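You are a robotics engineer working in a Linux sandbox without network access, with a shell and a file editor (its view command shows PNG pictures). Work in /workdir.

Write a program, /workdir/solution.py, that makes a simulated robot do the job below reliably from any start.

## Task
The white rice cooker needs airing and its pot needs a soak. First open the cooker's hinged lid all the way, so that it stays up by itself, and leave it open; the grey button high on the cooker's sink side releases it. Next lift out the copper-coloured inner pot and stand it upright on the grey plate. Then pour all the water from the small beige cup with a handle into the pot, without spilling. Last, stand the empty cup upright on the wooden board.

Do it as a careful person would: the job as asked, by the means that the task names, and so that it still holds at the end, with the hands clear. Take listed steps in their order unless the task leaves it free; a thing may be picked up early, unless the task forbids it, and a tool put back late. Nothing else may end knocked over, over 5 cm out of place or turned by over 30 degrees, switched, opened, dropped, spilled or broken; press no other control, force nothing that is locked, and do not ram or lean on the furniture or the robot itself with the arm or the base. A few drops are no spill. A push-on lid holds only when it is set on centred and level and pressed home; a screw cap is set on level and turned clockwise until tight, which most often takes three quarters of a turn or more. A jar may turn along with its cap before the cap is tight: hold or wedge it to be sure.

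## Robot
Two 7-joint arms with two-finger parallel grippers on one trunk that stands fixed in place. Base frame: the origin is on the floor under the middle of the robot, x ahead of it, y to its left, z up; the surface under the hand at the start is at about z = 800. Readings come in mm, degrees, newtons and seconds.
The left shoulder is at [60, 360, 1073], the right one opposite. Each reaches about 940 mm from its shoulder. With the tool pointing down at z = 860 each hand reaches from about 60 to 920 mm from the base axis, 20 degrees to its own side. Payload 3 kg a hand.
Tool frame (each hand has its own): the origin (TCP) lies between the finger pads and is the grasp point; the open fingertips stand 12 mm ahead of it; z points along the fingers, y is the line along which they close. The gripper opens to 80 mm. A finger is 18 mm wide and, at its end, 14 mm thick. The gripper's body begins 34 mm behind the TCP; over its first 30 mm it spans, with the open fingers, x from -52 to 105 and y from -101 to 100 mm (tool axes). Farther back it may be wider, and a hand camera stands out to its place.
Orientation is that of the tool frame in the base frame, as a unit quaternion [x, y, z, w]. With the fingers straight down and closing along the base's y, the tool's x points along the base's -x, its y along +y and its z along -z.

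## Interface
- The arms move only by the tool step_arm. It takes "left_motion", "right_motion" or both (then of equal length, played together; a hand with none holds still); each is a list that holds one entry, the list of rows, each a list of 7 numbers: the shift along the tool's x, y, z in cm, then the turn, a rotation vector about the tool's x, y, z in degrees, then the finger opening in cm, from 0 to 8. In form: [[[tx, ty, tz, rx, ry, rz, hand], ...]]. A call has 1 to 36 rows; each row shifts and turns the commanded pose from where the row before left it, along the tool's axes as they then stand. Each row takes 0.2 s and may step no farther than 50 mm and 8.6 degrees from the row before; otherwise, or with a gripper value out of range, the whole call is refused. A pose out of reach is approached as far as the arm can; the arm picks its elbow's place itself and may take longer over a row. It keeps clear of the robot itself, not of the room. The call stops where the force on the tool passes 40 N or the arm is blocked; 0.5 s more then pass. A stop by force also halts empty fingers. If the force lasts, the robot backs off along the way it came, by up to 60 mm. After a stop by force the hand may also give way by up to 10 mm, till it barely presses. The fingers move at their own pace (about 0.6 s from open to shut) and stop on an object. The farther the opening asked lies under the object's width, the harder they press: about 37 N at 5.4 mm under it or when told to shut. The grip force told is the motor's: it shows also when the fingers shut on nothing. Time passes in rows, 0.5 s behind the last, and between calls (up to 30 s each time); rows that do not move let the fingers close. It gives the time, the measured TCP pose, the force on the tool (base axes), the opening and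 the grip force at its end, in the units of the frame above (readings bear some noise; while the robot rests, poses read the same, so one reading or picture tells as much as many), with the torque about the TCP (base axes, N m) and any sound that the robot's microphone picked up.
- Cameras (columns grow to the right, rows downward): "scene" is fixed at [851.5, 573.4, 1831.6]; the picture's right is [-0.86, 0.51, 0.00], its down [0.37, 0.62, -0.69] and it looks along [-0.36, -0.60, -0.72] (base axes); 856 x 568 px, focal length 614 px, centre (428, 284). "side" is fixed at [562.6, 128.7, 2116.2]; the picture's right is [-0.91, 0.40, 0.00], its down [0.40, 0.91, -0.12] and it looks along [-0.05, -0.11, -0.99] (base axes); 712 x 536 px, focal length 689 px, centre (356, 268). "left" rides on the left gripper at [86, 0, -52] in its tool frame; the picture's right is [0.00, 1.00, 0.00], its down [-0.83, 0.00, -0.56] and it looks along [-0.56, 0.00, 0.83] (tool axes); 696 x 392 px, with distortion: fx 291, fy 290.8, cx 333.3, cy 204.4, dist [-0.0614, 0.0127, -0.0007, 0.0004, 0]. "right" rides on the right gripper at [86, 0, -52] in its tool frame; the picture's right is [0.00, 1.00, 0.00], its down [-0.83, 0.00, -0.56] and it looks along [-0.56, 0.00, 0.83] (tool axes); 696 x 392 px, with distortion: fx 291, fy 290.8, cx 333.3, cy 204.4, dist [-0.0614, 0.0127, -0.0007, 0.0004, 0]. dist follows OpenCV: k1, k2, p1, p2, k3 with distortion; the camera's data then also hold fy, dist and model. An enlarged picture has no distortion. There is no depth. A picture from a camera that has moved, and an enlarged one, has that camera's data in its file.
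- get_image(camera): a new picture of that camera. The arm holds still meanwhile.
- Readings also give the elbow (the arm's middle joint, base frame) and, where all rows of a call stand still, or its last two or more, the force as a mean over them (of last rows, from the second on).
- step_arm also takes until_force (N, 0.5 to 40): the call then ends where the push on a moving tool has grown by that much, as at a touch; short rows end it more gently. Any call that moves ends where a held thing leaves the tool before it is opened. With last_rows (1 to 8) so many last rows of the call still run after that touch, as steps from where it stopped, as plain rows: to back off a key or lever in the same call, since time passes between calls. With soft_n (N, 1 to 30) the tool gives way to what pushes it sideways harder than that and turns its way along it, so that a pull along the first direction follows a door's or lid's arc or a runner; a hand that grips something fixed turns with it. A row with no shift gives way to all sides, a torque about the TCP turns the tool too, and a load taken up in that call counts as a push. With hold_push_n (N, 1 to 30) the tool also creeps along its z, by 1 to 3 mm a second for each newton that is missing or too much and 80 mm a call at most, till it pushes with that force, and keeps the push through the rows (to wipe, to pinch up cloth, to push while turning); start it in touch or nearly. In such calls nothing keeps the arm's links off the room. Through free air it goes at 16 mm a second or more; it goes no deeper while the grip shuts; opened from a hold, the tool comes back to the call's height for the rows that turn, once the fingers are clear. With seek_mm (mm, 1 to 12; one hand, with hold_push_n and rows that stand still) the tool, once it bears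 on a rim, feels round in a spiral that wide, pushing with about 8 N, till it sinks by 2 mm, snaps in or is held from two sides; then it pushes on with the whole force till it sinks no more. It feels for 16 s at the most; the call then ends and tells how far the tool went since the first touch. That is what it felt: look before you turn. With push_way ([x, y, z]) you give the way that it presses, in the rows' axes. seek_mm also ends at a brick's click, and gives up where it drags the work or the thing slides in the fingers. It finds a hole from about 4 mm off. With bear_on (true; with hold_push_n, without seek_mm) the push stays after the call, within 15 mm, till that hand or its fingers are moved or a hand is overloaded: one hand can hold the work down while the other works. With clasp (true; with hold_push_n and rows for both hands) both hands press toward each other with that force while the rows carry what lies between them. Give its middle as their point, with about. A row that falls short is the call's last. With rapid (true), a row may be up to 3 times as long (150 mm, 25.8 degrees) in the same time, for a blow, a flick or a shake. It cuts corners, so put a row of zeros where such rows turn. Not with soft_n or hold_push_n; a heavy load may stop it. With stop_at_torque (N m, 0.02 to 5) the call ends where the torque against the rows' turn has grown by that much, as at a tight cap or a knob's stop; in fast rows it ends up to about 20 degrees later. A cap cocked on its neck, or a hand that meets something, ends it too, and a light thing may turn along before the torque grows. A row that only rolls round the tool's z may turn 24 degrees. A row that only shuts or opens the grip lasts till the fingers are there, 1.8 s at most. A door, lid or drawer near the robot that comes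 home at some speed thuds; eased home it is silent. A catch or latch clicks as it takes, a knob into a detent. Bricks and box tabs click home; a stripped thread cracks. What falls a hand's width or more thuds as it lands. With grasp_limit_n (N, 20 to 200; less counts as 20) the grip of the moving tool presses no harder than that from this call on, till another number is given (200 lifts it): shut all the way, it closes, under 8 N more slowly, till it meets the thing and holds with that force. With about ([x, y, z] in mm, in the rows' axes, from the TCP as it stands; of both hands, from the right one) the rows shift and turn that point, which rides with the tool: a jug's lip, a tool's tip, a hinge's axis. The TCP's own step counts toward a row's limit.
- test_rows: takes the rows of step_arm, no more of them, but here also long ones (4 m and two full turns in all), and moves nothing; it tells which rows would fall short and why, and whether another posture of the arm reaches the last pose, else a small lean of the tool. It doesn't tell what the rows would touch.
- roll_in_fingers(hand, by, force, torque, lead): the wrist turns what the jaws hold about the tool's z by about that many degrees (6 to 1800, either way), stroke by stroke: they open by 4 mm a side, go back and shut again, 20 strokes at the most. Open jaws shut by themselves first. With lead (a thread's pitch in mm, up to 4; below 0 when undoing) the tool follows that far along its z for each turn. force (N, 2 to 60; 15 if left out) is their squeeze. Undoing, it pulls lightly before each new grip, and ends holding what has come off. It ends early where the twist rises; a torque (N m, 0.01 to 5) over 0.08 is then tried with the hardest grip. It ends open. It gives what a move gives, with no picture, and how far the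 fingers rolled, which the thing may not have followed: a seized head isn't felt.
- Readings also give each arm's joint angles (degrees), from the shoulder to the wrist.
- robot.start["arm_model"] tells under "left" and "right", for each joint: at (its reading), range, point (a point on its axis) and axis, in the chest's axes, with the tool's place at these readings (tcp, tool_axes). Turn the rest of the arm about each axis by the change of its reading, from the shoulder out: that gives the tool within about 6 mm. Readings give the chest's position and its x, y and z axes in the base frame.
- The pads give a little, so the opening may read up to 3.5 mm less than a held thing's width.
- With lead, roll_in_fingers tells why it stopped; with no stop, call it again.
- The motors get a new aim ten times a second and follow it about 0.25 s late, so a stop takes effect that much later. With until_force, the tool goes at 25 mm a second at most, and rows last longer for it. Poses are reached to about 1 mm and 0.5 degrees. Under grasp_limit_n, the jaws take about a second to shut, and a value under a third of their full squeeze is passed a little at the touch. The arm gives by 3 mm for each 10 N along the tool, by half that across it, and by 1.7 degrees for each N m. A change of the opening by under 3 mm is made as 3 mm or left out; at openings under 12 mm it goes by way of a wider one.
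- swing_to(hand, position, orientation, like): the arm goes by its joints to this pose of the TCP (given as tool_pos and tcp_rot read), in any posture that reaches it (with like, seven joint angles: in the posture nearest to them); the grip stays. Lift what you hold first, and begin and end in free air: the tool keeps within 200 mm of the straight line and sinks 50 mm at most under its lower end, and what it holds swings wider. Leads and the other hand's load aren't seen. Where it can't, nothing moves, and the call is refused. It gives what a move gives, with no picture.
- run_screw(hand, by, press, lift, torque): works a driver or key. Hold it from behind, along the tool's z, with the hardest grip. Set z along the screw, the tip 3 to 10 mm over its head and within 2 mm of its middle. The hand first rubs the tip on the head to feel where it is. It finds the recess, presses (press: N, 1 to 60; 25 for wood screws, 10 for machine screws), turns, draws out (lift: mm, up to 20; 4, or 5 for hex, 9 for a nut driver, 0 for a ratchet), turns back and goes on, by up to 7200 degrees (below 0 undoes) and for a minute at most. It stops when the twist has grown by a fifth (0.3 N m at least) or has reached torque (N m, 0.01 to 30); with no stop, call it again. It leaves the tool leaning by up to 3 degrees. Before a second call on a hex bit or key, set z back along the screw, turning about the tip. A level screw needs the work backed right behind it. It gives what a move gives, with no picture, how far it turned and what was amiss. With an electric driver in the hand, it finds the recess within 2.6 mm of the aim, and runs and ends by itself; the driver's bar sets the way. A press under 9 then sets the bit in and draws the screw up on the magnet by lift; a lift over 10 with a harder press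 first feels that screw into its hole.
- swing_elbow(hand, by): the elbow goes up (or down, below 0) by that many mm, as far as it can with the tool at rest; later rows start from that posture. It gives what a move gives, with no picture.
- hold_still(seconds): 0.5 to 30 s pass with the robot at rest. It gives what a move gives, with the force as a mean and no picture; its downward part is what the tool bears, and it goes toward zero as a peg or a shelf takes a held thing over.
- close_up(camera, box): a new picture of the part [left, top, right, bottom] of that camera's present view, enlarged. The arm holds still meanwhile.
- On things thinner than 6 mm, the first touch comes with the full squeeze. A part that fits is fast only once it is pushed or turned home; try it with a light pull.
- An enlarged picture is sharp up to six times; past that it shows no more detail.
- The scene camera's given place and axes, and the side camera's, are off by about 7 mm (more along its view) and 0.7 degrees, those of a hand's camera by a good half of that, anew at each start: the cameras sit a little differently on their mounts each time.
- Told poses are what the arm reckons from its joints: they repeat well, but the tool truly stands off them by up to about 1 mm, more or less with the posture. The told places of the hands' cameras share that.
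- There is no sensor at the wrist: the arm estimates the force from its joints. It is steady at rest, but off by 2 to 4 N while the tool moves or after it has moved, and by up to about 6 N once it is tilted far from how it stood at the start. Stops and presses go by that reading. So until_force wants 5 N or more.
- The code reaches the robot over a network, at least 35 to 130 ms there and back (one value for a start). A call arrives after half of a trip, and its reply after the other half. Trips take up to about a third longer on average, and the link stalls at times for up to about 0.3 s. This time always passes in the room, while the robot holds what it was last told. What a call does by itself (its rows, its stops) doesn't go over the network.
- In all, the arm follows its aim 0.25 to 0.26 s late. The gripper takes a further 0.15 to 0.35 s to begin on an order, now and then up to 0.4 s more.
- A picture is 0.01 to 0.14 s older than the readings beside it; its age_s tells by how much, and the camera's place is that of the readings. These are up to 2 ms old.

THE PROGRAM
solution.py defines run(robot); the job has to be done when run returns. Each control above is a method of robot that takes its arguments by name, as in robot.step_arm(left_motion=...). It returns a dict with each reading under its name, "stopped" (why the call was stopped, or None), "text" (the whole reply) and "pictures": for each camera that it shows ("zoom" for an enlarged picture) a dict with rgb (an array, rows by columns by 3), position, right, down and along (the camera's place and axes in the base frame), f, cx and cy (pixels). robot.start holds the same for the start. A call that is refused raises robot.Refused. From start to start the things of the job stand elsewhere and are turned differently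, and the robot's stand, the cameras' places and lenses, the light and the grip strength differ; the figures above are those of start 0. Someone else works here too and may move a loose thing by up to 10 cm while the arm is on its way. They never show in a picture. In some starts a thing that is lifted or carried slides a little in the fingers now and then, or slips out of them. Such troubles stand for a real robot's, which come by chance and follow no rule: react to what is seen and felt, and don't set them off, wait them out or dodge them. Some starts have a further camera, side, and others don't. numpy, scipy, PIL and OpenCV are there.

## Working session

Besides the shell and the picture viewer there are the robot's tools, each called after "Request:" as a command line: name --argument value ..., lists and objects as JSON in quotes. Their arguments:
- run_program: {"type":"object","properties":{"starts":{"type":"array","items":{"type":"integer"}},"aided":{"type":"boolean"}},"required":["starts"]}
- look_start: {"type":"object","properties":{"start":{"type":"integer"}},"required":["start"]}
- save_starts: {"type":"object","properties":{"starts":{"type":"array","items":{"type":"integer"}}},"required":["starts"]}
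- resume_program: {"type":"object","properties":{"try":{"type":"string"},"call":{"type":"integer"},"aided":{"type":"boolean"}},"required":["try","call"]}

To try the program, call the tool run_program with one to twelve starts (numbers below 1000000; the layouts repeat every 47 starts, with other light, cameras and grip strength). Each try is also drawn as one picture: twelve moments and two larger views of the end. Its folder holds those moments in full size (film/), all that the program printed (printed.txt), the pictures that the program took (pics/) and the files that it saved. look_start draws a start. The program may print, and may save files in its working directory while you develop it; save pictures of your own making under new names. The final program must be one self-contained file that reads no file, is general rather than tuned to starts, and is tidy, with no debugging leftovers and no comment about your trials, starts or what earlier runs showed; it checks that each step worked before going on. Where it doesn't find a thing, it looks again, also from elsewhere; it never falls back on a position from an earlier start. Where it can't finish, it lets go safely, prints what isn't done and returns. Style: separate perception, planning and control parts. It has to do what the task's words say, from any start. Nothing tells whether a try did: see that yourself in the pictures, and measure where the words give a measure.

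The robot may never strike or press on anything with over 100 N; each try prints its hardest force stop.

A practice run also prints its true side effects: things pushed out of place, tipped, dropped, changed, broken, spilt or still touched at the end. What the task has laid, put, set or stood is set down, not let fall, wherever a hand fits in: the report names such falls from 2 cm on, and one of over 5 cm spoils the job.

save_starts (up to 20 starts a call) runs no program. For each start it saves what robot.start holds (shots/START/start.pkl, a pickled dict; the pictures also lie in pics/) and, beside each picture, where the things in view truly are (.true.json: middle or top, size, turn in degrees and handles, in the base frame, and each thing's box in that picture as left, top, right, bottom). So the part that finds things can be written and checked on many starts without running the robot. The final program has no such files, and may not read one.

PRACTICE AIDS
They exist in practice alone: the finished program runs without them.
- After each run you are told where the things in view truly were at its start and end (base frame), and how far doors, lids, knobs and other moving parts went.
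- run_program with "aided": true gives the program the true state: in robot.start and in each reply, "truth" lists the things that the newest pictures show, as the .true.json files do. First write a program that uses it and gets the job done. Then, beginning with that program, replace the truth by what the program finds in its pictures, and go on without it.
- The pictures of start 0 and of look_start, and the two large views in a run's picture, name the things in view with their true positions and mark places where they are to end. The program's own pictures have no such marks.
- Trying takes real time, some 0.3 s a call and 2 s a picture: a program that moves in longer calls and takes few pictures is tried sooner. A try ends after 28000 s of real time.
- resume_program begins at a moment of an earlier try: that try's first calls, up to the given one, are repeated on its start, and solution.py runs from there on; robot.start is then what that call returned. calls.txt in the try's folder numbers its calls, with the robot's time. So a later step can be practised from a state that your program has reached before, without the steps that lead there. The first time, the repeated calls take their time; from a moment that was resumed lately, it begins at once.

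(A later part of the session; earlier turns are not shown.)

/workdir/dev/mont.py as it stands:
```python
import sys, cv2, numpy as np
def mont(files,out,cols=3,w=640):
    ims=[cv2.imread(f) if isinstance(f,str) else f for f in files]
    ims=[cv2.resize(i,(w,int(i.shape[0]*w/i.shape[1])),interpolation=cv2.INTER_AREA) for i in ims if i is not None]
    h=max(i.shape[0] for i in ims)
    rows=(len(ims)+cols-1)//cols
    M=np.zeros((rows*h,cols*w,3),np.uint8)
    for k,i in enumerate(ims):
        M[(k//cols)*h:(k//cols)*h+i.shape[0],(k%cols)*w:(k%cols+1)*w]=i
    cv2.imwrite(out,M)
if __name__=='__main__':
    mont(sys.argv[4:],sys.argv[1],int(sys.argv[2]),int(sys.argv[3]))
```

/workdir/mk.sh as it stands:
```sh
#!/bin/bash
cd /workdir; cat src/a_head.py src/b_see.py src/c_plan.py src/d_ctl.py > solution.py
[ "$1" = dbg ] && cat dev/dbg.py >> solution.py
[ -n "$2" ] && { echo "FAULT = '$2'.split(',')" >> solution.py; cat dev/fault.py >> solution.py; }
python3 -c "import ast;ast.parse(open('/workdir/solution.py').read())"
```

```bash
cd /workdir && ./mk.sh && wc -l solution.py && python -c "import ast;ast.parse(open('solution.py').read())" && cat solution.py | head -700
```

```text
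1590 solution.py
"""Open the rice cooker, stand its pot on the plate, pour the cup into it, stand the cup on the board.

Lengths are in mm and angles in degrees, in the base frame unless said otherwise.
"""
import copy
from collections import Counter, namedtuple
from contextlib import suppress

import cv2
import numpy as np
from scipy.optimize import least_squares
from scipy.spatial.transform import Rotation, Slerp

# ======================================================================================
# Sizes of the things and of the hand
# ======================================================================================
COUNTER_Z = 800.0
COOKER_REGION = np.array([790.0, 70.0, 1030.0])     # middle of the counter's back part, at the lid's height
LID_HALF = (119.0, 142.0)       # half the lid's width and half its length
HINGE = (0.0, -128.0, 991.0)    # across the cooker, toward its front, height
LID_OPEN, LID_FACE_Z, LID_RING_R = 86.0, 989.0, 101.5
BUTTON_Z, BUTTON_OUT, BUTTON_TRAVEL = 963.0, 149.5, 5.0
DECK_Z = 989.0                  # top of the cooker's body
SEATED_RIM_Z = 986.0            # the pot's rim while the pot is in the cooker
POT_R, POT_MOUTH_R, POT_HEIGHT = 100.5, 88.5, 120.0
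STANDING_RIM_Z = 930.0          # the pot's rim while the pot is on the plate
PLATE_R, PLATE_Z = 99.5, 820.0
CUP_R, CUP_MOUTH_R, CUP_FOOT_R, CUP_HEIGHT, HANDLE_R = 35.0, 31.5, 30.0, 68.0, 65.0
HANDLE_LOOP = np.array([[35, -3], [55, -6], [HANDLE_R, -20], [HANDLE_R, -42], [55, -58], [31, -62]])   # out, up
BOARD_SIZE, BOARD_Z = (270.0, 115.0), 812.0

FINGERTIP = 12.0
CAMERA_PLACE = np.array([86.3, 0.0, -52.3])                     # in the tool frame
CAMERA_AXES = np.array([[0.0, -0.8269, -0.5624],                # columns: right, down, along
                        [1.0, 0.0, 0.0],
                        [0.0, -0.5624, 0.8269]])

UP = np.array([0.0, 0.0, 1.0])


class Trouble(Exception):
    """A step did not work."""


class NoWay(Trouble):
    """An arm cannot get to where it is needed; it has not moved."""


# ======================================================================================
# Geometry
# ======================================================================================
Pose = namedtuple("Pose", "p R")


def unit(v):
    v = np.asarray(v, float)
    return v / np.linalg.norm(v, axis=-1, keepdims=True)


def heading(angle):
    """The level unit vector (or vectors) at this angle from the base's x."""
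    a = np.radians(angle)
    return np.stack([np.cos(a), np.sin(a), np.zeros_like(a)], axis=-1)


def bearing(v):
    return np.degrees(np.arctan2(v[..., 1], v[..., 0]))


def wrap(angle):
    return (angle + 180.0) % 360.0 - 180.0


def at_height(p, z):
    return np.array([p[0], p[1], z], float)


def level_distance(a, b):
    return float(np.hypot(a[0] - b[0], a[1] - b[1]))


def turn(axis, angle):
    return Rotation.from_rotvec(unit(axis) * np.radians(angle)).as_matrix()


def angle_between(a, b):
    return float(np.degrees(np.arctan2(np.linalg.norm(np.cross(a, b)), np.dot(a, b))))


def swing(a, b):
    """The smallest rotation that takes direction a to direction b."""
    angle = angle_between(a, b)
    return turn(np.cross(a, b), angle) if angle > 1e-4 else np.eye(3)


def frame(z, x_towards):
    z = unit(z)
    x = unit(x_towards - z * np.dot(x_towards, z))
    return np.column_stack([x, np.cross(z, x), z])


def box_points(x, y, z):
    return np.stack(np.meshgrid(x, y, z), axis=-1).reshape(-1, 3)


def shifted(pose, by):
    return Pose(pose.p + by, pose.R)


def turned(pose, pivot, rotation):
    return Pose(pivot + rotation @ (pose.p - pivot), rotation @ pose.R)


def pose_gap(a, b):
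    """Distance and angle between two poses."""
    return np.linalg.norm(a.p - b.p), np.degrees(Rotation.from_matrix(a.R.T @ b.R).magnitude())


def sight_gap(eye, target, balls):
    """How far the line from eye to target passes by the nearest of the balls (x, y, z, radius)."""
    balls, line = np.array(balls), target - eye
    along = np.clip((balls[:, :3] - eye) @ line / (line @ line), 0, 1)
    return (np.linalg.norm(eye + along[:, None] * line - balls[:, :3], axis=1) - balls[:, 3]).min()


# ======================================================================================
# Perception
# ======================================================================================
Outline = namedtuple("Outline", "points tangents")
Lens = namedtuple("Lens", "cast shift turn")         # a hand camera's colour cast and mount error
Cooker = namedtuple("Cooker", "centre front open", defaults=[False])     # front: the button's bearing
Pot = namedtuple("Pot", "rim axis")
Cup = namedtuple("Cup", "rim handle")                # handle: its bearing
Board = namedtuple("Board", "centre along")          # along: the bearing of its length
MOVED_REACH = 130.0                                  # how far round its last place a thing is looked for


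def circle(centre, radius, count=72, axis=UP):
    around = np.arange(count) * 360.0 / count
    tilt = swing(UP, axis)
    return Outline(centre + radius * heading(around) @ tilt.T, heading(around + 90) @ tilt.T)


def segments(ends, count=8):
    steps = np.linspace(0.12, 0.88, count)[:, None]
    ends = np.asarray(ends, float)
    return Outline(np.vstack([a + steps * (b - a) for a, b in ends]),
                   np.repeat(unit(ends[:, 1] - ends[:, 0]), count, axis=0))


def joined(*outlines):
    return Outline(*(np.vstack(part) for part in zip(*outlines)))


class View:
    """A picture, as brightness, yellowness and redness, with its camera's corrected place."""

    def __init__(self, picture, lens=None):
        told = np.column_stack([picture["right"], picture["down"], picture["along"]])
        self.place = np.asarray(picture["position"], float)
        self.axes = told
        if lens:
            self.place = self.place + told @ lens.shift
            self.axes = told @ lens.turn
        self.focal = np.array([picture["f"], picture.get("fy", picture["f"])], float)
        self.middle = np.array([picture["cx"], picture["cy"]], float)
        self.distortion = np.asarray(picture.get("dist", np.zeros(5)), float)
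        rgb = cv2.GaussianBlur(np.asarray(picture["rgb"], np.float32), (0, 0), 0.8)
        red, green, blue = np.log(rgb + 12).transpose(2, 0, 1)
        self.colour = np.dstack([(red + green + blue) / 3, (red + green) / 2 - blue, red - green])
        self.size = np.array(rgb.shape[1::-1])
        self.cast = lens.cast if lens else self._cast()
        self.colour -= self.cast

    def _cast(self):
        """The colour that white things have in this picture."""
        pixels = self.colour.reshape(-1, 3)
        bright = pixels[pixels[:, 0] > np.percentile(pixels[:, 0], 75)]
        cast = np.median(bright, axis=0)
        for spread in (0.2, 0.1, 0.06):
            near = np.abs(bright[:, 1:] - cast[1:]).max(axis=1) < spread
            cast = np.median(bright[near], axis=0) if near.any() else cast
        return cast

    def project(self, points):
        """Pixels of points; NaN for those that lie behind the camera or far to its side."""
        local = (points - self.place) @ self.axes
        depth = np.where(local[..., 2] > 0.5 * np.hypot(local[..., 0], local[..., 1]), local[..., 2], np.nan)
        x, y = local[..., 0] / depth, local[..., 1] / depth
        k1, k2, p1, p2, k3 = self.distortion
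        r2 = x * x + y * y
        radial = 1 + r2 * (k1 + r2 * (k2 + r2 * k3))
        bent = np.stack([x * radial + 2 * p1 * x * y + p2 * (r2 + 2 * x * x),
                         y * radial + 2 * p2 * x * y + p1 * (r2 + 2 * y * y)], axis=-1)
        return bent * self.focal + self.middle

    def sample(self, pixels):
        """Colours at pixels; NaN outside the picture."""
        flat = np.nan_to_num(pixels, nan=-9.0).astype(np.float32).reshape(-1, 2)
        grid = np.pad(flat, ((0, -len(flat) % 1024), (0, 0))).reshape(-1, 1024, 2)
        colours = cv2.remap(self.colour, grid, None, cv2.INTER_LINEAR, borderValue=(np.nan,) * 3)
        return colours.reshape(-1, 3)[:len(flat)].reshape(*pixels.shape[:-1], 3)

    def colours(self, points):
        return self.sample(self.project(points))

    def shows(self, points):
        return np.isfinite(self.colours(points)[..., 0])

    def without(self, *bodies):
        """This view, blank where convex bodies (each given by points on it) stand in the way."""
        view = copy.copy(self)
        view.colour = self.colour.copy()
        for pixels in map(self.project, bodies):
            pixels = pixels[np.isfinite(pixels).all(axis=1)]
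            if len(pixels) > 2:
                cv2.fillConvexPoly(view.colour, cv2.convexHull(np.int32(pixels)), (np.nan,) * 3)
        return view

    def normals(self, outline):
        """Pixels of an outline and its normals there; outward for a circle seen from above."""
        pixels = self.project(outline.points)
        along = unit(self.project(outline.points + 0.5 * outline.tangents) - pixels)
        return pixels, np.stack([-along[..., 1], along[..., 0]], axis=-1)

    def contrast(self, pixels, normals, sign=0):
        """Colour step across edges; with a sign, only brightness that rises (or falls) outward."""
        step = np.nan_to_num(self.sample(pixels + 1.2 * normals) - self.sample(pixels - 1.2 * normals))
        if np.any(sign):
            return np.maximum(sign * step[..., 0], 0)
        return np.sqrt((step ** 2) @ np.array([1.0, 2.0, 2.0], np.float32))


def level_grid(centre, reach, step):
    """Points (rows along x, columns along y) on the level of centre."""
    reach_x, reach_y = np.broadcast_to(reach, 2)
    x, y = np.meshgrid(np.arange(-reach_x, reach_x + 0.1, step), np.arange(-reach_y, reach_y + 0.1, step),
                       indexing="ij")
    return centre + np.stack([x, y, np.zeros_like(x)], axis=-1)


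def edge_scores(view, outline, shifts, full, sign=0):
    """For each shift of the outline, the share of it that lies on edges with a contrast of full."""
    shifts = shifts.reshape(-1, 1, 3)
    scores = [np.minimum(view.contrast(*view.normals(Outline(outline.points + part, outline.tangents)), sign),
                         full).mean(axis=1) / full
              for part in np.array_split(shifts, 1 + len(shifts) // 2000)]
    return np.concatenate(scores)


def best_shift(view, outline, shifts, full, sign=0):
    scores = edge_scores(view, outline, shifts, full, sign)
    return shifts.reshape(-1, 3)[np.argmax(scores)], float(scores.max())


def fit_outline(view, shape, guess, spread, reaches, full, sign=0):
    """Fit shape(parameters) to the picture's edges, looking ever less far (pixels) beside it.

    Gives the parameters and the share of the outline that then lies on an edge.
    """
    guess = np.asarray(guess, float)
    found = guess
    for reach in reaches:
        pixels, normals = view.normals(shape(found))
        offsets = np.arange(-reach, reach + 0.01, 0.25)[:, None, None]
        profile = view.contrast(pixels + offsets * normals, normals, sign)
        peak, strength = profile.argmax(axis=0), profile.max(axis=0)
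        seen = (strength > 0.3 * full) & (peak > 0) & (peak < len(offsets) - 1)
        if seen.sum() < 8:
            return found, 0.0
        edge = (pixels + offsets[peak, 0] * normals)[seen]
        weight = np.minimum(strength[seen] / full, 1.0)

        def misfit(values):
            gap = np.nan_to_num(((view.project(shape(values).points[seen]) - edge) * normals[seen]).sum(axis=1))
            scale = max(0.5, reach / 4)
            softened = np.sign(gap) * scale * np.sqrt(np.log1p((gap / scale) ** 2))
            return np.concatenate([weight * softened, (values - guess) / spread])

        found = least_squares(misfit, found, x_scale=spread, max_nfev=25).x
    gap = ((view.project(shape(found).points[seen]) - edge) * normals[seen]).sum(axis=1)
    return found, float(weight[np.abs(gap) < 1.0].sum() / len(pixels))


FINGER_EDGES = np.array([            # of one finger, in the tool frame, y counted from its pad's face
    [[8.75, 8.95, 10.6], [8.75, 9.15, -4.5]],
    [[8.75, 7.5, -5.0], [-8.75, 7.8, -4.7]],
    [[-8.75, 7.8, -4.35], [-8.75, 0.5, -4.25]],
    [[8.75, 0.0, 10.55], [8.75, 9.0, 10.7]],
    [[8.75, 14.05, 10.6], [8.75, 14.25, -3.5]],
    [[8.75, 15.1, -4.0], [10.0, 26.5, -22.8]],
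    [[-8.75, 7.55, -5.0], [-10.0, 14.3, -16.4]]])


def calibrate(view, opening):
    """The mount error of a hand's camera, from where its picture shows the fingers."""
    finger = FINGER_EDGES + [0, opening / 2, 0]
    ends = (np.vstack([finger, finger * [1, -1, 1]]) - CAMERA_PLACE) @ CAMERA_AXES

    def shape(error):
        seen_from_lens = (ends - error[:3]) @ Rotation.from_rotvec(np.radians(error[3:])).as_matrix()
        return segments(view.place + seen_from_lens @ view.axes.T)

    steps = np.arange(-9, 9.1, 0.75)
    shifts = np.stack(np.meshgrid(steps, steps, np.arange(-13, 13.1, 1.3)), axis=-1) @ view.axes.T
    shift, _ = best_shift(view, shape(np.zeros(6)), shifts, 0.5)
    error, share = fit_outline(view, shape, [*(-shift @ view.axes), 0, 0, 0], [4, 4, 4, 0.1, 0.1, 0.1], (3, 2), 0.2)
    if share < 0.4:
        return None
    return Lens(view.cast, error[:3], Rotation.from_rotvec(np.radians(error[3:])).as_matrix())


def silhouette(view, points, count=80):
    """The outline that a convex body with these points on it has in a view."""
    rays = (points - view.place) @ view.axes
    flat = rays[:, :2] / np.maximum(rays[:, 2:], 1.0)
    loop = cv2.convexHull((flat * 1000).astype(np.float32), returnPoints=False).ravel()
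    loop = np.append(loop, loop[0])
    run = np.concatenate([[0], np.cumsum(np.linalg.norm(np.diff(flat[loop], axis=0), axis=1))])
    stations = np.linspace(0, run[-1], count, endpoint=False)
    on_loop = np.column_stack([np.interp(stations, run, points[loop, k]) for k in range(3)])
    piece = np.searchsorted(run, stations, side="right") - 1
    return Outline(on_loop, unit(points[loop[piece + 1]] - points[loop[piece]]))


def moved(outline, pivot, x, y, yaw):
    """An outline turned about the upright through pivot, and shifted."""
    spin = turn(UP, yaw)
    return Outline((outline.points - pivot) @ spin.T + pivot + [x, y, 0], outline.tangents @ spin.T)


def on_cooker(cooker, points):
    """Base-frame places of points given as (across, toward the front, height) on the cooker."""
    return at_height(cooker.centre, 0) + np.asarray(points, float) @ turn(UP, cooker.front - 90).T


def lid_ring(scale, z):
    around = heading(np.arange(0, 360, 5.0))[:, :2]
    ring = scale * np.array(LID_HALF) * np.sign(around) * np.abs(around) ** 0.6
    return np.column_stack([ring, np.full(len(ring), z)])


SHUT_LID = np.vstack([lid_ring(*ring) for ring in ((1.0, 992), (0.985, 1020), (0.93, 1032), (0.75, 1040))])


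def find_cooker(view):
    """The shut cooker: a wide white patch with the lid's outline."""
    grid = level_grid(COOKER_REGION, (400, 600), 8)
< truncated lines 351-427 >
...ep), 0.6, 1)
        rim, reach = rim + shift, 2 * step
    return fit_pot(view, Pot(rim, UP), [5, 5, 1, 1, 1], 0.14 if level_distance(rim, near) < 8 else 0.24)


def find_loose_pot(view, near, reach):
    """The pot, seen from above, when it may stand on the counter or askew on something low."""
    shifts = level_grid(np.zeros(3), reach, np.clip(np.max(reach) / 60, 2, 4))
    options = [(*best_shift(view, circle(at_height(near, z), POT_R, 48), shifts, 0.6, 1), z)
               for z in COUNTER_Z + POT_HEIGHT + np.arange(0, 25, 8)]
    shift, _, z = max(options, key=lambda option: option[1])
    return fit_pot(view, Pot(at_height(near + shift, z), UP), [5, 5, 5, 3, 3])


def find_seated_pot(view, cooker, reach):
    """The pot in the cooker, seen from above: unlike the empty cooker it has a dark floor."""
    pot = find_resting_pot(view, at_height(cooker.centre, SEATED_RIM_Z), reach)
    if pot is None:
        return None
    floor = view.colours(level_grid(pot.rim - (POT_HEIGHT - 5) * UP, 45, 5))[..., 0]
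    return Pot(at_height(pot.rim, SEATED_RIM_Z), UP) if np.mean(floor > -0.5) < 0.5 else None


def find_held_pot(view, pot, held_at):
    """The pot that hangs from one point of its rim, and may have swung or slid there."""
    slides = np.arange(-27, 6.1, 1.5)[:, None] * UP
    options = []
    for lean in level_grid(np.zeros(3), 18, 1.5).reshape(-1, 3):
        axis = unit(pot.axis + np.radians(lean))
        rim = held_at + swing(pot.axis, axis) @ (pot.rim - held_at)
        scores = edge_scores(view, circle(rim, POT_R, 48, axis), slides, 0.6, 1)
        scores *= 1 - (np.linalg.norm(lean) + np.abs(slides[:, 2])) / 120
        options.append((scores.max(), Pot(rim + slides[scores.argmax()], axis)))
    return fit_pot(view, max(options, key=lambda option: option[0])[1], [3, 3, 3, 3, 3])


def pot_body(pot):
    """Points on the pot's flange, and points on its bowl."""
    flange, shoulder, foot = (circle(pot.rim - depth * pot.axis, radius, 24, pot.axis).points
                              for depth, radius in ((0, POT_R), (100, 89), (POT_HEIGHT + 2, 82)))
    return flange, np.vstack([circle(pot.rim, 92, 24, pot.axis).points, shoulder, foot])


def peaks(places, scores, count, apart):
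    """The places with the best scores that lie apart from each other."""
    scores = scores.copy()
    for _ in range(count):
        place = places[scores.argmax()]
        scores[np.linalg.norm(places - place, axis=1) < apart] = -np.inf
        yield place


def greyness(view, points):
    """The share of the points in sight that have the plate's colour, in light or in shade."""
    colours = view.colours(points)
    grey = (np.abs(colours[..., 1:] + [0.02, 0.01]).max(axis=-1) < 0.08) & (colours[..., 0] < -0.15)
    return grey.sum(axis=-1) / np.maximum(np.isfinite(colours[..., 0]).sum(axis=-1), 1)


def find_plate(view, near, reach):
    """The plate's middle: a circle of its size that is smooth and grey inside, as far as it shows."""
    edge, border = (circle(np.zeros(3), PLATE_R - inset, 48) for inset in (0, 8))
    inside = np.vstack([circle(np.zeros(3), radius, count).points for radius, count in ((45, 12), (80, 24), (95, 48))])
    grid = level_grid(at_height(near, PLATE_Z), reach, np.clip(np.max(reach) / 100, 2, 4)).reshape(-1, 3)
    scores = edge_scores(view, edge, grid, 0.2)
    best = np.argsort(-scores)[:1000]
    grid = grid[best]
    scores = (scores[best] - 0.5 * edge_scores(view, border, grid, 0.2)) * greyness(view, grid[:, None] + inside) ** 2
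    options = []
    for guess in peaks(grid, scores, 6, 5):
        shift, share = fit_outline(view, lambda v: circle(guess + [*v, 0], PLATE_R), [0, 0], [5, 5], (2, 1.5), 0.12)
        options.append((share, greyness(view, guess + [*shift, 0] + inside), guess + [*shift, 0]))
    share, grey, centre = max(options, key=lambda option: option[0] * option[1] ** 2)
    return centre if share > max(0.2, 0.5 * view.shows(centre + edge.points).mean()) and grey > 0.6 else None


def find_pot_and_plate(view, pot, near):
    """A pot that was found in this view, and the plate as far as it shows beside that pot."""
    plate = None if pot is None else find_plate(view.without(*pot_body(pot)), near, MOVED_REACH)
    return None if plate is None else (pot, plate)


def beige(colours):
    """How much each colour is that of the cup, from 0 to 1."""
    brightness, yellow, red = np.moveaxis(np.nan_to_num(colours), -1, 0)
    return np.clip((yellow - 0.02) / 0.06, 0, 1) * (yellow < 0.3) * (np.abs(red - 0.04) < 0.1) * (brightness > -1.4)


def cup_outline(view, rim):
    """Both edges of the cup's rim, and its two sides as this view shows them."""
    toward = bearing(view.place - rim)
    height = view.place[2] - rim[2]
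    sight = (CUP_R + height * (CUP_R - CUP_FOOT_R) / CUP_HEIGHT) / max(level_distance(view.place, rim), 1.0)
    parts = [circle(rim, CUP_R, 48), circle(rim, CUP_MOUTH_R, 24)]
    if sight < 0.8:
        sides = heading(toward + np.degrees(np.arccos(sight)) * np.array([1, -1]))
        parts.append(segments([[rim + CUP_R * side, rim + CUP_FOOT_R * side - CUP_HEIGHT * UP] for side in sides]))
    return joined(*parts)


def find_cup(view, near, reach):
    """The upright cup whose rim is about at the height of near: a beige ring, and where its handle points."""
    grid = level_grid(near, reach, 4).reshape(-1, 3)
    ring, outside = (circle(np.zeros(3), CUP_R + out, 24).points for out in (-2.5, 16))
    on_ring, beside = (beige(view.colours(grid[:, None] + points)).mean(axis=1) for points in (ring, outside))
    scores = on_ring - 0.5 * beside + 0.7 * edge_scores(view, circle(np.zeros(3), CUP_R, 24), grid, 0.15)
    options = []
    for rim in peaks(grid, scores, 4, 40):
        for spread, step in ((24, 2.0), (3, 0.5)):
            shift, score = best_shift(view, cup_outline(view, rim), level_grid(np.zeros(3), spread, step), 0.2)
            rim = rim + shift
        options.append((score, beige(view.colours(rim + ring)).mean(), rim))
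    score, colour, rim = max(options, key=lambda option: option[0] * option[1])
    return Cup(rim, find_handle(view, rim)) if score > 0.4 and colour > 0.5 else None


def find_cup_on_something(view, near, reach):
    """The upright cup, seen from close by, when it may stand on the counter or on something low."""
    cup = find_cup(view, near, reach)
    if cup is None:
        return None
    options = []
    for z in COUNTER_Z + CUP_HEIGHT + np.arange(0, 25, 2.0):
        rim = view.place + (cup.rim - view.place) * (z - view.place[2]) / (cup.rim[2] - view.place[2])
        shift, score = best_shift(view, cup_outline(view, rim), level_grid(np.zeros(3), 4, 0.5), 0.6)
        options.append((score, rim + shift))
    _, rim = max(options, key=lambda option: option[0])
    return Cup(rim, find_handle(view, rim))


def find_handle(view, rim):
    ways = np.arange(0, 360, 2.0)
    loop = np.array([[44, -7], [50, -8], [56, -12], [60, -18], [62, -26]])
    handles = rim + heading(ways)[:, None] * loop[:, :1] + UP * loop[:, 1:]
    beside = 11 * heading(ways + 90)[:, None]
    stands_out = (2 * beige(view.colours(handles)) - beige(view.colours(handles + beside))
                  - beige(view.colours(handles - beside))).mean(axis=1)
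    stands_out = sum(np.roll(stands_out, k) for k in range(-2, 3)) / 10
    return float(ways[stands_out.argmax()]) if stands_out.max() > 0.25 else None


def cup_body(cup):
    """Points on the cup's wall and, if it is known where that points, on its handle."""
    parts = [np.vstack([circle(cup.rim, CUP_R + 1, 16).points,
                        circle(cup.rim - (CUP_HEIGHT + 2) * UP, CUP_FOOT_R + 1, 16).points])]
    if cup.handle is not None:
        loop = cup.rim + HANDLE_LOOP @ [heading(cup.handle), UP]
        parts.append(np.vstack([loop + 8 * heading(cup.handle + side) for side in (90, -90)]))
    return parts


def has_slid(view, rim, yaw):
    """Whether the held cup clearly hangs a good way off where its rim should be; the fingers close across yaw."""
    wall = np.vstack([circle(rim - depth * UP, radius, 48).points
                      for depth, radius in ((0, CUP_R), (CUP_HEIGHT - 5, CUP_FOOT_R), (CUP_HEIGHT, CUP_FOOT_R - 3))])
    slides = box_points(np.arange(-9, 10, 1.5), [-1, 0, 1], np.arange(-32, 5.0)) @ turn(UP, yaw).T
    scores, lengths = edge_scores(view, silhouette(view, wall), slides, 0.25), np.linalg.norm(slides, axis=1)
    return bool(scores[lengths > 9].max() > scores[lengths <= 6].max() + 0.1)


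def holds_water(view, cup):
    """Whether a cup, seen from above, shows a pale surface where its shaded floor would be."""
    middle = view.colours(level_grid(cup.rim - 55 * UP, 9, 2))[..., 0]
    rim = view.colours(circle(cup.rim, CUP_R - 1.7).points)[:, 0]
    return bool(np.nanmedian(middle) > np.nanmedian(rim) - 0.35)


def brown(colours):
    colours = np.nan_to_num(colours)
    return (colours[..., 1] > 0.14) & (colours[..., 2] > 0.085) & (colours[..., 0] < -0.2)


def find_board(view, near, reach):
    """The board: a brown rectangle of its size, as far as it shows; where in doubt, the one nearest to near."""
    step, border = 4.0, 16.0
    span = step * np.ceil((np.hypot(*BOARD_SIZE) / 2 + border) / step)
    grid = level_grid(at_height(near, BOARD_Z), np.add(reach, span), step)
    colours = view.colours(grid)
    seen = np.isfinite(colours[..., 0])
    wood, other = (np.float32(seen & part) for part in (brown(colours), ~brown(colours)))
    patch = level_grid(np.zeros(3), span, step)
    options = []
    for yaw in range(0, 180, 3):
        out = (np.abs(patch @ turn(UP, yaw))[..., :2] - np.array(BOARD_SIZE) / 2).max(axis=-1)
        inside, around = np.float32(out < 0), np.float32((out >= 0) & (out < border))
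        match = (cv2.matchTemplate(wood - 0.6 * other, inside, cv2.TM_CCORR)
                 - 2 * cv2.matchTemplate(wood, around, cv2.TM_CCORR)) / inside.sum()
        places = grid[len(patch) // 2:, len(patch) // 2:][:match.shape[0], :match.shape[1]]
        match -= np.linalg.norm(places - at_height(near, BOARD_Z), axis=-1) / (10 * np.max(reach))
        row, column = np.unravel_index(match.argmax(), match.shape)
        window = np.s_[row:row + len(patch), column:column + len(patch)]
        shares = [np.average(colour[window], weights=part)
                  for colour, part in ((wood, inside), (other, inside), (wood, around))]
        options.append((match[row, column], Board(places[row, column], yaw), *shares))
    _, board, on_it, missing, beside = max(options, key=lambda option: option[0])
    return board if on_it > 0.12 and missing < 0.3 * on_it and beside < 0.15 else None


# ======================================================================================
# Planning
# ======================================================================================
class ArmModel:
    """One arm's kinematics, for many postures at once. Joint angles are in radians."""

    def __init__(self, start, side):
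        model = start["arm_model"][side]
        chest, axes = np.array(start["chest position"]), np.array(start["chest axes"])
        self.zero = np.radians(model["at"])
        self.low, self.high = np.radians(model["range"]).T
        self.points = chest + np.array(model["point"]) @ axes
        self.axes = unit(np.array(model["axis"]) @ axes)
        tool_axes = np.array(model["tool_axes"]) @ axes
        self.tool = Pose(chest + np.array(model["tcp"]) @ axes, frame(tool_axes[2], tool_axes[0]))
        self.shoulder = self.points[0]

    def forward(self, q):
        """Tool poses, and each joint's point and axis."""
        R, t = np.eye(3)[None].repeat(len(q), axis=0), np.zeros((len(q), 3))
        points, axes = [], []
        for point, axis, angle in zip(self.points, self.axes, (q - self.zero).T):
            points.append(R @ point + t)
            axes.append(R @ axis)
            cross = np.cross(np.eye(3), axis)
            angle = angle[:, None, None]
            R = R @ (np.eye(3) + np.sin(angle) * cross + (1 - np.cos(angle)) * (cross @ cross))
            t = points[-1] - R @ point
        return Pose(R @ self.tool.p + t, R @ self.tool.R), np.stack(points, axis=1), np.stack(axes, axis=1)

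    def solve(self, q, goal, rounds):
        """Postures near q that reach the goals, and how far they miss."""
        for _ in range(rounds + 1):
            tool, points, axes = self.forward(q)
            error = np.hstack([(goal.p - tool.p) / 300,
                               Rotation.from_matrix(goal.R @ tool.R.transpose(0, 2, 1)).as_rotvec()])
            rates = np.concatenate([np.cross(axes, tool.p[:, None] - points) / 300, axes], axis=2)
            inverse = rates @ np.linalg.inv(rates.transpose(0, 2, 1) @ rates + 1e-3 * np.eye(6))
            relax = -0.03 * (2 * (q - self.low) / (self.high - self.low) - 1) ** 9
            error_left = error - np.einsum("nj,njk->nk", relax, rates)
            step = relax + np.einsum("njk,nk->nj", inverse, error_left)
            q = np.clip(q + step / np.maximum(1, np.abs(step).max(axis=1, keepdims=True) / 0.3), self.low, self.high)
        return q, np.linalg.norm(error, axis=1)

    def natural(self, goal):
        """Elbow-up postures that reach the goals, and how far they miss."""
        q = np.tile(np.radians([0.0, 0, 0, 100, 0, 80, -45]), (len(goal.p), 1))
        q[:, 0] = np.radians(bearing(goal.p - 200 * goal.R[..., 2] - self.shoulder)) * np.sign(self.axes[0, 2])
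        tool, _, axes = self.forward(q)
        rest = Rotation.from_matrix(goal.R @ tool.R.transpose(0, 2, 1)).as_rotvec()
        q[:, 6] += (rest * axes[:, 6]).sum(axis=1)
        return self.solve(np.clip(q, self.low, self.high), goal, 25)

    def strain(self, q, miss):
        """The cost of postures: near joint limits, stretched, twisted or short of the goal."""
        room = np.degrees(np.minimum(q - self.low, self.high - q))
        near_limit = np.maximum(0, 1 - room / [35, 25, 35, 20, 35, 25, 30]) ** 2
        stretched = np.maximum(0, 1 - (np.degrees(q[:, 3]) - 27) / 30) ** 2
        twisted = 0.1 * q[:, 2] ** 2 + 0.04 * q[:, 4] ** 2
        return near_limit.sum(axis=1) + stretched + twisted + np.minimum(300 * np.maximum(0, miss - 0.004), 30)


FINGER_POINTS = box_points([-9, 9], [-54, 0, 54], [FINGERTIP, -15])
PALM_POINTS = np.vstack([box_points([-30, 30], [-101, -50, 0, 50, 101], [-34, -95]),
                         box_points([-52], [-20, 20], [-34, -70]),
                         box_points([65, 110], [-22, 22], [-35, -85]),
                         box_points([-45, 45], [-45, 45], [-140])])
HAND_POINTS = np.vstack([FINGER_POINTS, PALM_POINTS])
LINK_R = 85.0


class Room:
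    """What an arm has to keep off: the counter, things on it, its cluttered far right, the other arm."""

    def __init__(self, cylinders, corners, other_arm):
        self.cylinders = cylinders          # x, y, radius, top
        self.corners = corners              # least x, greatest y, top
        self.other_arm = other_arm          # x, y, z, radius
```

Request:
run_program --starts '[30,31,32,33,34,35,36,37,38,39]' --aided false

```text
start 30: the program ran to its end; ended at 202 s after 109 calls; force stops 0; side effects: none; picture: runs/046_start30/film.png
truly, at the start (base frame, mm): rice cooker lid middle [767.0, 160.0, 1016.0], turned to 1.5 degrees (shut 0.0, open 86.0); side plate middle [347.0, 123.0, 810.0], turned -17.0 degrees; cup middle [287.0, -95.0, 834.0], turned 108.0 degrees; wooden board middle [439.0, -327.0, 806.0], turned -173.0 degrees
truly, at the end (base frame, mm): rice cooker lid middle [789.0, 21.0, 1121.0], turned to 86.0 degrees (shut 0.0, open 86.0); inner pot middle [347.0, 121.0, 870.0], turned -18.0 degrees; side plate middle [346.0, 123.0, 810.0], turned -16.0 degrees; cup middle [423.0, -315.0, 846.0], turned 134.0 degrees; wooden board middle [439.0, -327.0, 806.0], turned -173.0 degrees
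truly, parts that move: rice cooker lid turns from 0 (shut) to 86 (open) degrees: 1.5 at the start, 1.5 to 86 on the way, 86 at the end; lid release button slides from 0 (shut) to 5 (open) mm: -0 at the start, -0 to 2.8 on the way, -0 at the end; cook lever slides from 0 (shut) to 14 (open) mm: -0 at the start, -0 to -0 on the way, -0 at the end; tap knob turns from 0 (shut) to 180 (open) degrees: 0 at the start, 0 to 0 on the way, 0 at the end; soap pump slides from 0 (shut) to 16 (open) mm: -0 at the start, -0 to -0 on the way, -0 at the end; right soap box clip turns from 0 (shut) to 90 (open) degrees: 60 at the start, 60 to 60 on the way, 60 at the end; stove knob turns from 0 (shut) to 160 (open) degrees: 0 at the start, 0 to 0 on the way, 0 at the end; pot sensor slides from 0 (shut) to 5 (open) mm: -0 at the start, -0 to -0 on the way, -0 at the end
Trouble: the cup slipped out of the right hand.
Done.

start 31: the program ran to its end; ended at 211 s after 104 calls; force stops 0; side effects: none; picture: runs/046_start31/film.png
truly, at the start (base frame, mm): rice cooker lid middle [767.0, 110.0, 1016.0], turned to 1.5 degrees (shut 0.0, open 86.0); side plate middle [336.0, 217.0, 810.0], turned 156.0 degrees; cup middle [338.0, -92.0, 834.0], turned -1.0 degrees; wooden board middle [532.0, -411.0, 806.0], turned 25.0 degrees
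truly, at the end (base frame, mm): rice cooker lid middle [789.0, -29.0, 1121.0], turned to 86.0 degrees (shut 0.0, open 86.0); inner pot middle [334.0, 221.0, 871.0], turned 117.0 degrees; side plate middle [337.0, 215.0, 810.0], turned 154.0 degrees; cup middle [541.0, -412.0, 846.0], turned 3.0 degrees; wooden board middle [532.0, -411.0, 806.0], turned 25.0 degrees
truly, parts that move: rice cooker lid turns from 0 (shut) to 86 (open) degrees: 1.5 at the start, 1.5 to 86 on the way, 86 at the end; lid release button slides from 0 (shut) to 5 (open) mm: -0 at the start, -0 to 4.9 on the way, -0 at the end; cook lever slides from 0 (shut) to 14 (open) mm: -0 at the start, -0 to -0 on the way, -0 at the end; tap knob turns from 0 (shut) to 180 (open) degrees: 0 at the start, 0 to 0 on the way, 0 at the end; soap pump slides from 0 (shut) to 16 (open) mm: -0 at the start, -0 to -0 on the way, -0 at the end; right soap box clip turns from 0 (shut) to 90 (open) degrees: 60 at the start, 60 to 60 on the way, 60 at the end; stove knob turns from 0 (shut) to 160 (open) degrees: 0 at the start, 0 to 0 on the way, 0 at the end
Done.

start 32: the program ran to its end; ended at 209 s after 105 calls; force stops 0; side effects: none; picture: runs/046_start32/film.png
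truly, at the start (base frame, mm): rice cooker lid middle [767.0, 110.0, 1016.0], turned to 1.5 degrees (shut 0.0, open 86.0); side plate middle [323.0, 299.0, 810.0], turned -174.0 degrees; cup middle [262.0, -103.0, 834.0], turned 109.0 degrees; wooden board middle [546.0, -309.0, 806.0], turned 50.0 degrees
truly, at the end (base frame, mm): rice cooker lid middle [789.0, -29.0, 1121.0], turned to 86.0 degrees (shut 0.0, open 86.0); inner pot middle [322.0, 296.0, 871.0], turned 116.0 degrees; side plate middle [324.0, 299.0, 810.0], turned -175.0 degrees; cup middle [558.0, -318.0, 846.0], turned -18.0 degrees; wooden board middle [546.0, -309.0, 806.0], turned 50.0 degrees
truly, parts that move: rice cooker lid turns from 0 (shut) to 86 (open) degrees: 1.5 at the start, 1.5 to 86 on the way, 86 at the end; lid release button slides from 0 (shut) to 5 (open) mm: -0 at the start, -0 to 5 on the way, -0 at the end; cook lever slides from 0 (shut) to 14 (open) mm: -0 at the start, -0 to -0 on the way, -0 at the end; tap knob turns from 0 (shut) to 180 (open) degrees: 0 at the start, 0 to 0 on the way, 0 at the end; soap pump slides from 0 (shut) to 16 (open) mm: -0 at the start, -0 to -0 on the way, -0 at the end; right soap box clip turns from 0 (shut) to 90 (open) degrees: 60 at the start, 60 to 60 on the way, 60 at the end; stove knob turns from 0 (shut) to 160 (open) degrees: 0 at the start, 0 to 0 on the way, 0 at the end
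Done.

start 33: the program ran to its end; ended at 197 s after 99 calls; force stops 0; side effects: none; picture: runs/046_start33/film.png
truly, at the start (base frame, mm): rice cooker lid middle [817.0, 160.0, 1016.0], turned to 1.5 degrees (shut 0.0, open 86.0); side plate middle [403.0, 311.0, 810.0], turned 95.0 degrees; cup middle [360.0, 23.0, 834.0], turned 93.0 degrees; wooden board middle [471.0, -270.0, 806.0], turned -128.0 degrees
truly, at the end (base frame, mm): rice cooker lid middle [839.0, 21.0, 1121.0], turned to 86.0 degrees (shut 0.0, open 86.0); inner pot middle [403.0, 312.0, 870.0], turned 132.0 degrees; side plate middle [403.0, 311.0, 810.0], turned 94.0 degrees; cup middle [473.0, -257.0, 846.0], turned 87.0 degrees; wooden board middle [471.0, -270.0, 806.0], turned -128.0 degrees
truly, parts that move: rice cooker lid turns from 0 (shut) to 86 (open) degrees: 1.5 at the start, 1.5 to 86 on the way, 86 at the end; lid release button slides from 0 (shut) to 5 (open) mm: -0 at the start, -0 to 4.9 on the way, -0 at the end; cook lever slides from 0 (shut) to 14 (open) mm: -0 at the start, -0 to -0 on the way, -0 at the end; tap knob turns from 0 (shut) to 180 (open) degrees: 0 at the start, 0 to 0 on the way, 0 at the end; soap pump slides from 0 (shut) to 16 (open) mm: -0 at the start, -0 to -0 on the way, -0 at the end; right soap box clip turns from 0 (shut) to 90 (open) degrees: 60 at the start, 60 to 60 on the way, 60 at the end; stove knob turns from 0 (shut) to 160 (open) degrees: 0 at the start, 0 to 0 on the way, 0 at the end; pot sensor slides from 0 (shut) to 5 (open) mm: -0 at the start, -0 to -0 on the way, -0 at the end
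Done.

start 34: the program ran to its end; ended at 188 s after 102 calls; force stops 0; side effects: none; picture: runs/046_start34/film.png
truly, at the start (base frame, mm): rice cooker lid middle [767.0, 60.0, 1016.0], turned to 1.5 degrees (shut 0.0, open 86.0); side plate middle [340.0, 35.0, 810.0], turned 106.0 degrees; cup middle [382.0, -195.0, 834.0], turned -106.0 degrees; wooden board middle [528.0, -379.0, 806.0], turned -163.0 degrees
truly, at the end (base frame, mm): rice cooker lid middle [789.0, -79.0, 1121.0], turned to 86.0 degrees (shut 0.0, open 86.0); inner pot middle [339.0, 32.0, 870.0], turned -169.0 degrees; side plate middle [340.0, 32.0, 810.0], turned 105.0 degrees; cup middle [532.0, -395.0, 846.0], turned -64.0 degrees; wooden board middle [528.0, -379.0, 806.0], turned -163.0 degrees
truly, parts that move: rice cooker lid turns from 0 (shut) to 86 (open) degrees: 1.5 at the start, 1.5 to 86 on the way, 86 at the end; lid release button slides from 0 (shut) to 5 (open) mm: -0 at the start, -0 to 5 on the way, -0 at the end; cook lever slides from 0 (shut) to 14 (open) mm: -0 at the start, -0 to -0 on the way, -0 at the end; tap knob turns from 0 (shut) to 180 (open) degrees: 0 at the start, 0 to 0 on the way, 0 at the end; soap pump slides from 0 (shut) to 16 (open) mm: -0 at the start, -0 to -0 on the way, -0 at the end; right soap box clip turns from 0 (shut) to 90 (open) degrees: 60 at the start, 60 to 60 on the way, 60 at the end; stove knob turns from 0 (shut) to 160 (open) degrees: 0 at the start, 0 to 0 on the way, 0 at the end; pot sensor slides from 0 (shut) to 5 (open) mm: -0 at the start, -0 to -0 on the way, -0 at the end
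Done.

start 35: the program ran to its end; ended at 199 s after 106 calls; force stops 0; side effects: none; picture: runs/046_start35/film.png
truly, at the start (base frame, mm): rice cooker lid middle [867.0, 110.0, 1016.0], turned to 1.5 degrees (shut 0.0, open 86.0); side plate middle [431.0, 292.0, 810.0], turned 82.0 degrees; cup middle [398.0, -151.0, 834.0], turned -170.0 degrees; wooden board middle [575.0, -314.0, 806.0], turned 7.0 degrees
truly, at the end (base frame, mm): rice cooker lid middle [889.0, -29.0, 1121.0], turned to 86.0 degrees (shut 0.0, open 86.0); inner pot middle [430.0, 292.0, 870.0], turned 116.0 degrees; side plate middle [431.0, 292.0, 810.0], turned 82.0 degrees; cup middle [581.0, -304.0, 846.0], turned 66.0 degrees; wooden board middle [575.0, -314.0, 806.0], turned 7.0 degrees
truly, parts that move: rice cooker lid turns from 0 (shut) to 86 (open) degrees: 1.5 at the start, 1.5 to 86 on the way, 86 at the end; lid release button slides from 0 (shut) to 5 (open) mm: -0 at the start, -0 to 5 on the way, -0 at the end; cook lever slides from 0 (shut) to 14 (open) mm: -0 at the start, -0 to -0 on the way, -0 at the end; tap knob turns from 0 (shut) to 180 (open) degrees: 0 at the start, 0 to 0 on the way, 0 at the end; soap pump slides from 0 (shut) to 16 (open) mm: -0 at the start, -0 to -0 on the way, -0 at the end; right soap box clip turns from 0 (shut) to 90 (open) degrees: 60 at the start, 60 to 60 on the way, 60 at the end; stove knob turns from 0 (shut) to 160 (open) degrees: 0 at the start, 0 to 0 on the way, 0 at the end
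Done.

start 36: the program ran to its end; ended at 199 s after 101 calls; force stops 0; side effects: none; picture: runs/046_start36/film.png
truly, at the start (base frame, mm): rice cooker lid middle [817.0, 160.0, 1016.0], turned to 1.5 degrees (shut 0.0, open 86.0); side plate middle [384.0, 234.0, 810.0], turned -65.0 degrees; cup middle [329.0, -79.0, 834.0], turned 111.0 degrees; wooden board middle [495.0, -283.0, 806.0], turned -98.0 degrees
truly, at the end (base frame, mm): rice cooker lid middle [839.0, 21.0, 1121.0], turned to 86.0 degrees (shut 0.0, open 86.0); inner pot middle [382.0, 233.0, 870.0], turned 117.0 degrees; side plate middle [384.0, 234.0, 810.0], turned -65.0 degrees; cup middle [499.0, -270.0, 846.0], turned 79.0 degrees; wooden board middle [495.0, -283.0, 806.0], turned -98.0 degrees
truly, parts that move: rice cooker lid turns from 0 (shut) to 86 (open) degrees: 1.5 at the start, 1.5 to 86 on the way, 86 at the end; lid release button slides from 0 (shut) to 5 (open) mm: -0 at the start, -0 to 1.8 on the way, -0 at the end; cook lever slides from 0 (shut) to 14 (open) mm: -0 at the start, -0 to -0 on the way, -0 at the end; tap knob turns from 0 (shut) to 180 (open) degrees: 0 at the start, 0 to 0 on the way, 0 at the end; soap pump slides from 0 (shut) to 16 (open) mm: -0 at the start, -0 to -0 on the way, -0 at the end; right soap box clip turns from 0 (shut) to 90 (open) degrees: 60 at the start, 60 to 60 on the way, 60 at the end; stove knob turns from 0 (shut) to 160 (open) degrees: 0 at the start, 0 to 0 on the way, 0 at the end
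Done.

start 37: the program ran to its end; ended at 208 s after 103 calls; force stops 0; side effects: none; picture: runs/046_start37/film.png
truly, at the start (base frame, mm): rice cooker lid middle [717.0, 60.0, 1016.0], turned to 1.5 degrees (shut 0.0, open 86.0); side plate middle [274.0, 34.0, 810.0], turned -18.0 degrees; cup middle [299.0, -208.0, 834.0], turned -16.0 degrees; wooden board middle [475.0, -396.0, 806.0], turned 27.0 degrees
truly, at the end (base frame, mm): rice cooker lid middle [739.0, -79.0, 1121.0], turned to 86.0 degrees (shut 0.0, open 86.0); inner pot middle [275.0, 32.0, 870.0], turned -32.0 degrees; side plate middle [273.0, 33.0, 810.0], turned -16.0 degrees; cup middle [481.0, -412.0, 846.0], turned -59.0 degrees; wooden board middle [475.0, -396.0, 806.0], turned 27.0 degrees; rice paddle middle [776.0, -282.0, 1054.0], turned 90.0 degrees; lid release button middle [695.0, 199.0, 963.0], slid to -0.0 (shut 0.0, open 5.0)
truly, parts that move: rice cooker lid turns from 0 (shut) to 86 (open) degrees: 1.5 at the start, 1.5 to 86 on the way, 86 at the end; lid release button slides from 0 (shut) to 5 (open) mm: -0 at the start, -0 to 5 on the way, -0 at the end; cook lever slides from 0 (shut) to 14 (open) mm: -0 at the start, -0 to -0 on the way, -0 at the end; tap knob turns from 0 (shut) to 180 (open) degrees: 0 at the start, 0 to 0 on the way, 0 at the end; soap pump slides from 0 (shut) to 16 (open) mm: -0 at the start, -0 to -0 on the way, -0 at the end; right soap box clip turns from 0 (shut) to 90 (open) degrees: 60 at the start, 60 to 60 on the way, 60 at the end; stove knob turns from 0 (shut) to 160 (open) degrees: 0 at the start, 0 to 0 on the way, 0 at the end
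Trouble: the right hand did not get where it was sent (out of reach).
Done.

start 38: the program ran to its end; ended at 203 s after 103 calls; force stops 0; side effects: none; picture: runs/046_start38/film.png
truly, at the start (base frame, mm): rice cooker lid middle [767.0, 110.0, 1016.0], turned to 1.5 degrees (shut 0.0, open 86.0); side plate middle [354.0, 273.0, 810.0], turned -77.0 degrees; cup middle [319.0, -225.0, 834.0], turned 118.0 degrees; wooden board middle [562.0, -334.0, 809.0], turned 6.0 degrees
truly, at the end (base frame, mm): rice cooker lid middle [789.0, -29.0, 1121.0], turned to 86.0 degrees (shut 0.0, open 86.0); inner pot middle [353.0, 270.0, 871.0], turned 117.0 degrees; side plate middle [355.0, 272.0, 810.0], turned -79.0 degrees; cup middle [567.0, -345.0, 846.0], turned -73.0 degrees; wooden board middle [560.0, -334.0, 806.0], turned 6.0 degrees
truly, parts that move: rice cooker lid turns from 0 (shut) to 86 (open) degrees: 1.5 at the start, 1.5 to 86 on the way, 86 at the end; lid release button slides from 0 (shut) to 5 (open) mm: -0 at the start, -0 to 5 on the way, -0 at the end; cook lever slides from 0 (shut) to 14 (open) mm: -0 at the start, -0 to -0 on the way, -0 at the end; tap knob turns from 0 (shut) to 180 (open) degrees: 0 at the start, 0 to 0 on the way, 0 at the end; soap pump slides from 0 (shut) to 16 (open) mm: -0 at the start, -0 to -0 on the way, -0 at the end; right soap box clip turns from 0 (shut) to 90 (open) degrees: 60 at the start, 60 to 60 on the way, 60 at the end; stove knob turns from 0 (shut) to 160 (open) degrees: 0 at the start, 0 to 0 on the way, 0 at the end; pot sensor slides from 0 (shut) to 5 (open) mm: -0 at the start, -0 to -0 on the way, -0 at the end
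Done.

start 39: the program ran to its end; ended at 216 s after 101 calls; force stops 0; side effects: none; picture: runs/046_start39/film.png
truly, at the start (base frame, mm): rice cooker lid middle [767.0, 110.0, 1016.0], turned to 1.5 degrees (shut 0.0, open 86.0); side plate middle [320.0, 60.0, 810.0], turned -114.0 degrees; cup middle [297.0, -293.0, 834.0], turned 4.0 degrees; wooden board middle [603.0, -301.0, 806.0], turned 86.0 degrees
truly, at the end (base frame, mm): rice cooker lid middle [789.0, -29.0, 1121.0], turned to 86.0 degrees (shut 0.0, open 86.0); inner pot middle [315.0, 63.0, 871.0], turned 178.0 degrees; side plate middle [320.0, 60.0, 810.0], turned -115.0 degrees; cup middle [585.0, -302.0, 846.0], turned -167.0 degrees; wooden board middle [603.0, -301.0, 806.0], turned 86.0 degrees
truly, parts that move: rice cooker lid turns from 0 (shut) to 86 (open) degrees: 1.5 at the start, 1.5 to 86 on the way, 86 at the end; lid release button slides from 0 (shut) to 5 (open) mm: -0 at the start, -0 to 5 on the way, -0 at the end; cook lever slides from 0 (shut) to 14 (open) mm: -0 at the start, -0 to -0 on the way, -0 at the end; tap knob turns from 0 (shut) to 180 (open) degrees: 0 at the start, 0 to 0 on the way, 0 at the end; soap pump slides from 0 (shut) to 16 (open) mm: -0 at the start, -0 to -0 on the way, -0 at the end; right soap box clip turns from 0 (shut) to 90 (open) degrees: 60 at the start, 60 to 60 on the way, 60 at the end; stove knob turns from 0 (shut) to 160 (open) degrees: 0 at the start, 0 to 0 on the way, 0 at the end
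Trouble: the right hand did not get where it was sent (out of reach).
Done.
```

```bash
cd /workdir && ls runs/046_start30/film/ && python dev/mont.py /tmp/ends.png 4 480 $(for s in 30 31 32 33 34 35 36 37 38 39; do ls runs/046_start$s/film/11_*.png | head -1; done) && cat runs/046_start37/calls.txt | cut -c1-220 | tail -50
```

```text
00_0s.png
01_14s.png
02_37s.png
03_49s.png
04_60s.png
05_79s.png
06_91s.png
07_114s.png
08_126s.png
09_148s.png
10_180s.png
11_202s.png
54 105.6 s step_arm
55 109.0 s step_arm
56 110.4 s step_arm
57 113.8 s step_arm
58 114.0 s test_rows
59 117.0 s step_arm
60 117.2 s get_image
61 117.8 s get_image
62 118.0 s test_rows
63 120.4 s step_arm
64 120.5 s get_image
65 121.1 s test_rows
66 123.3 s step_arm
67 123.4 s get_image
68 123.8 s test_rows
69 129.5 s step_arm
70 129.6 s get_image
71 130.9 s step_arm
72 133.3 s step_arm
73 135.2 s step_arm
74 137.0 s step_arm
75 137.1 s get_image
76 137.7 s test_rows
77 142.9 s step_arm
78 143.0 s get_image
79 145.2 s step_arm
80 153.5 s step_arm
81 157.8 s step_arm
82 158.4 s test_rows
83 158.5 s test_rows
84 159.9 s step_arm
85 160.0 s get_image
86 162.1 s step_arm
87 170.2 s step_arm
88 172.8 s step_arm
89 177.3 s step_arm
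90 177.5 s test_rows
91 185.3 s step_arm
92 186.7 s step_arm
93 186.8 s get_image
94 188.5 s step_arm
95 195.1 s step_arm
96 196.5 s step_arm
97 199.9 s step_arm
98 200.2 s test_rows
99 202.6 s step_arm
100 202.7 s get_image
101 203.2 s test_rows
102 207.4 s step_arm
103 207.5 s get_image
```

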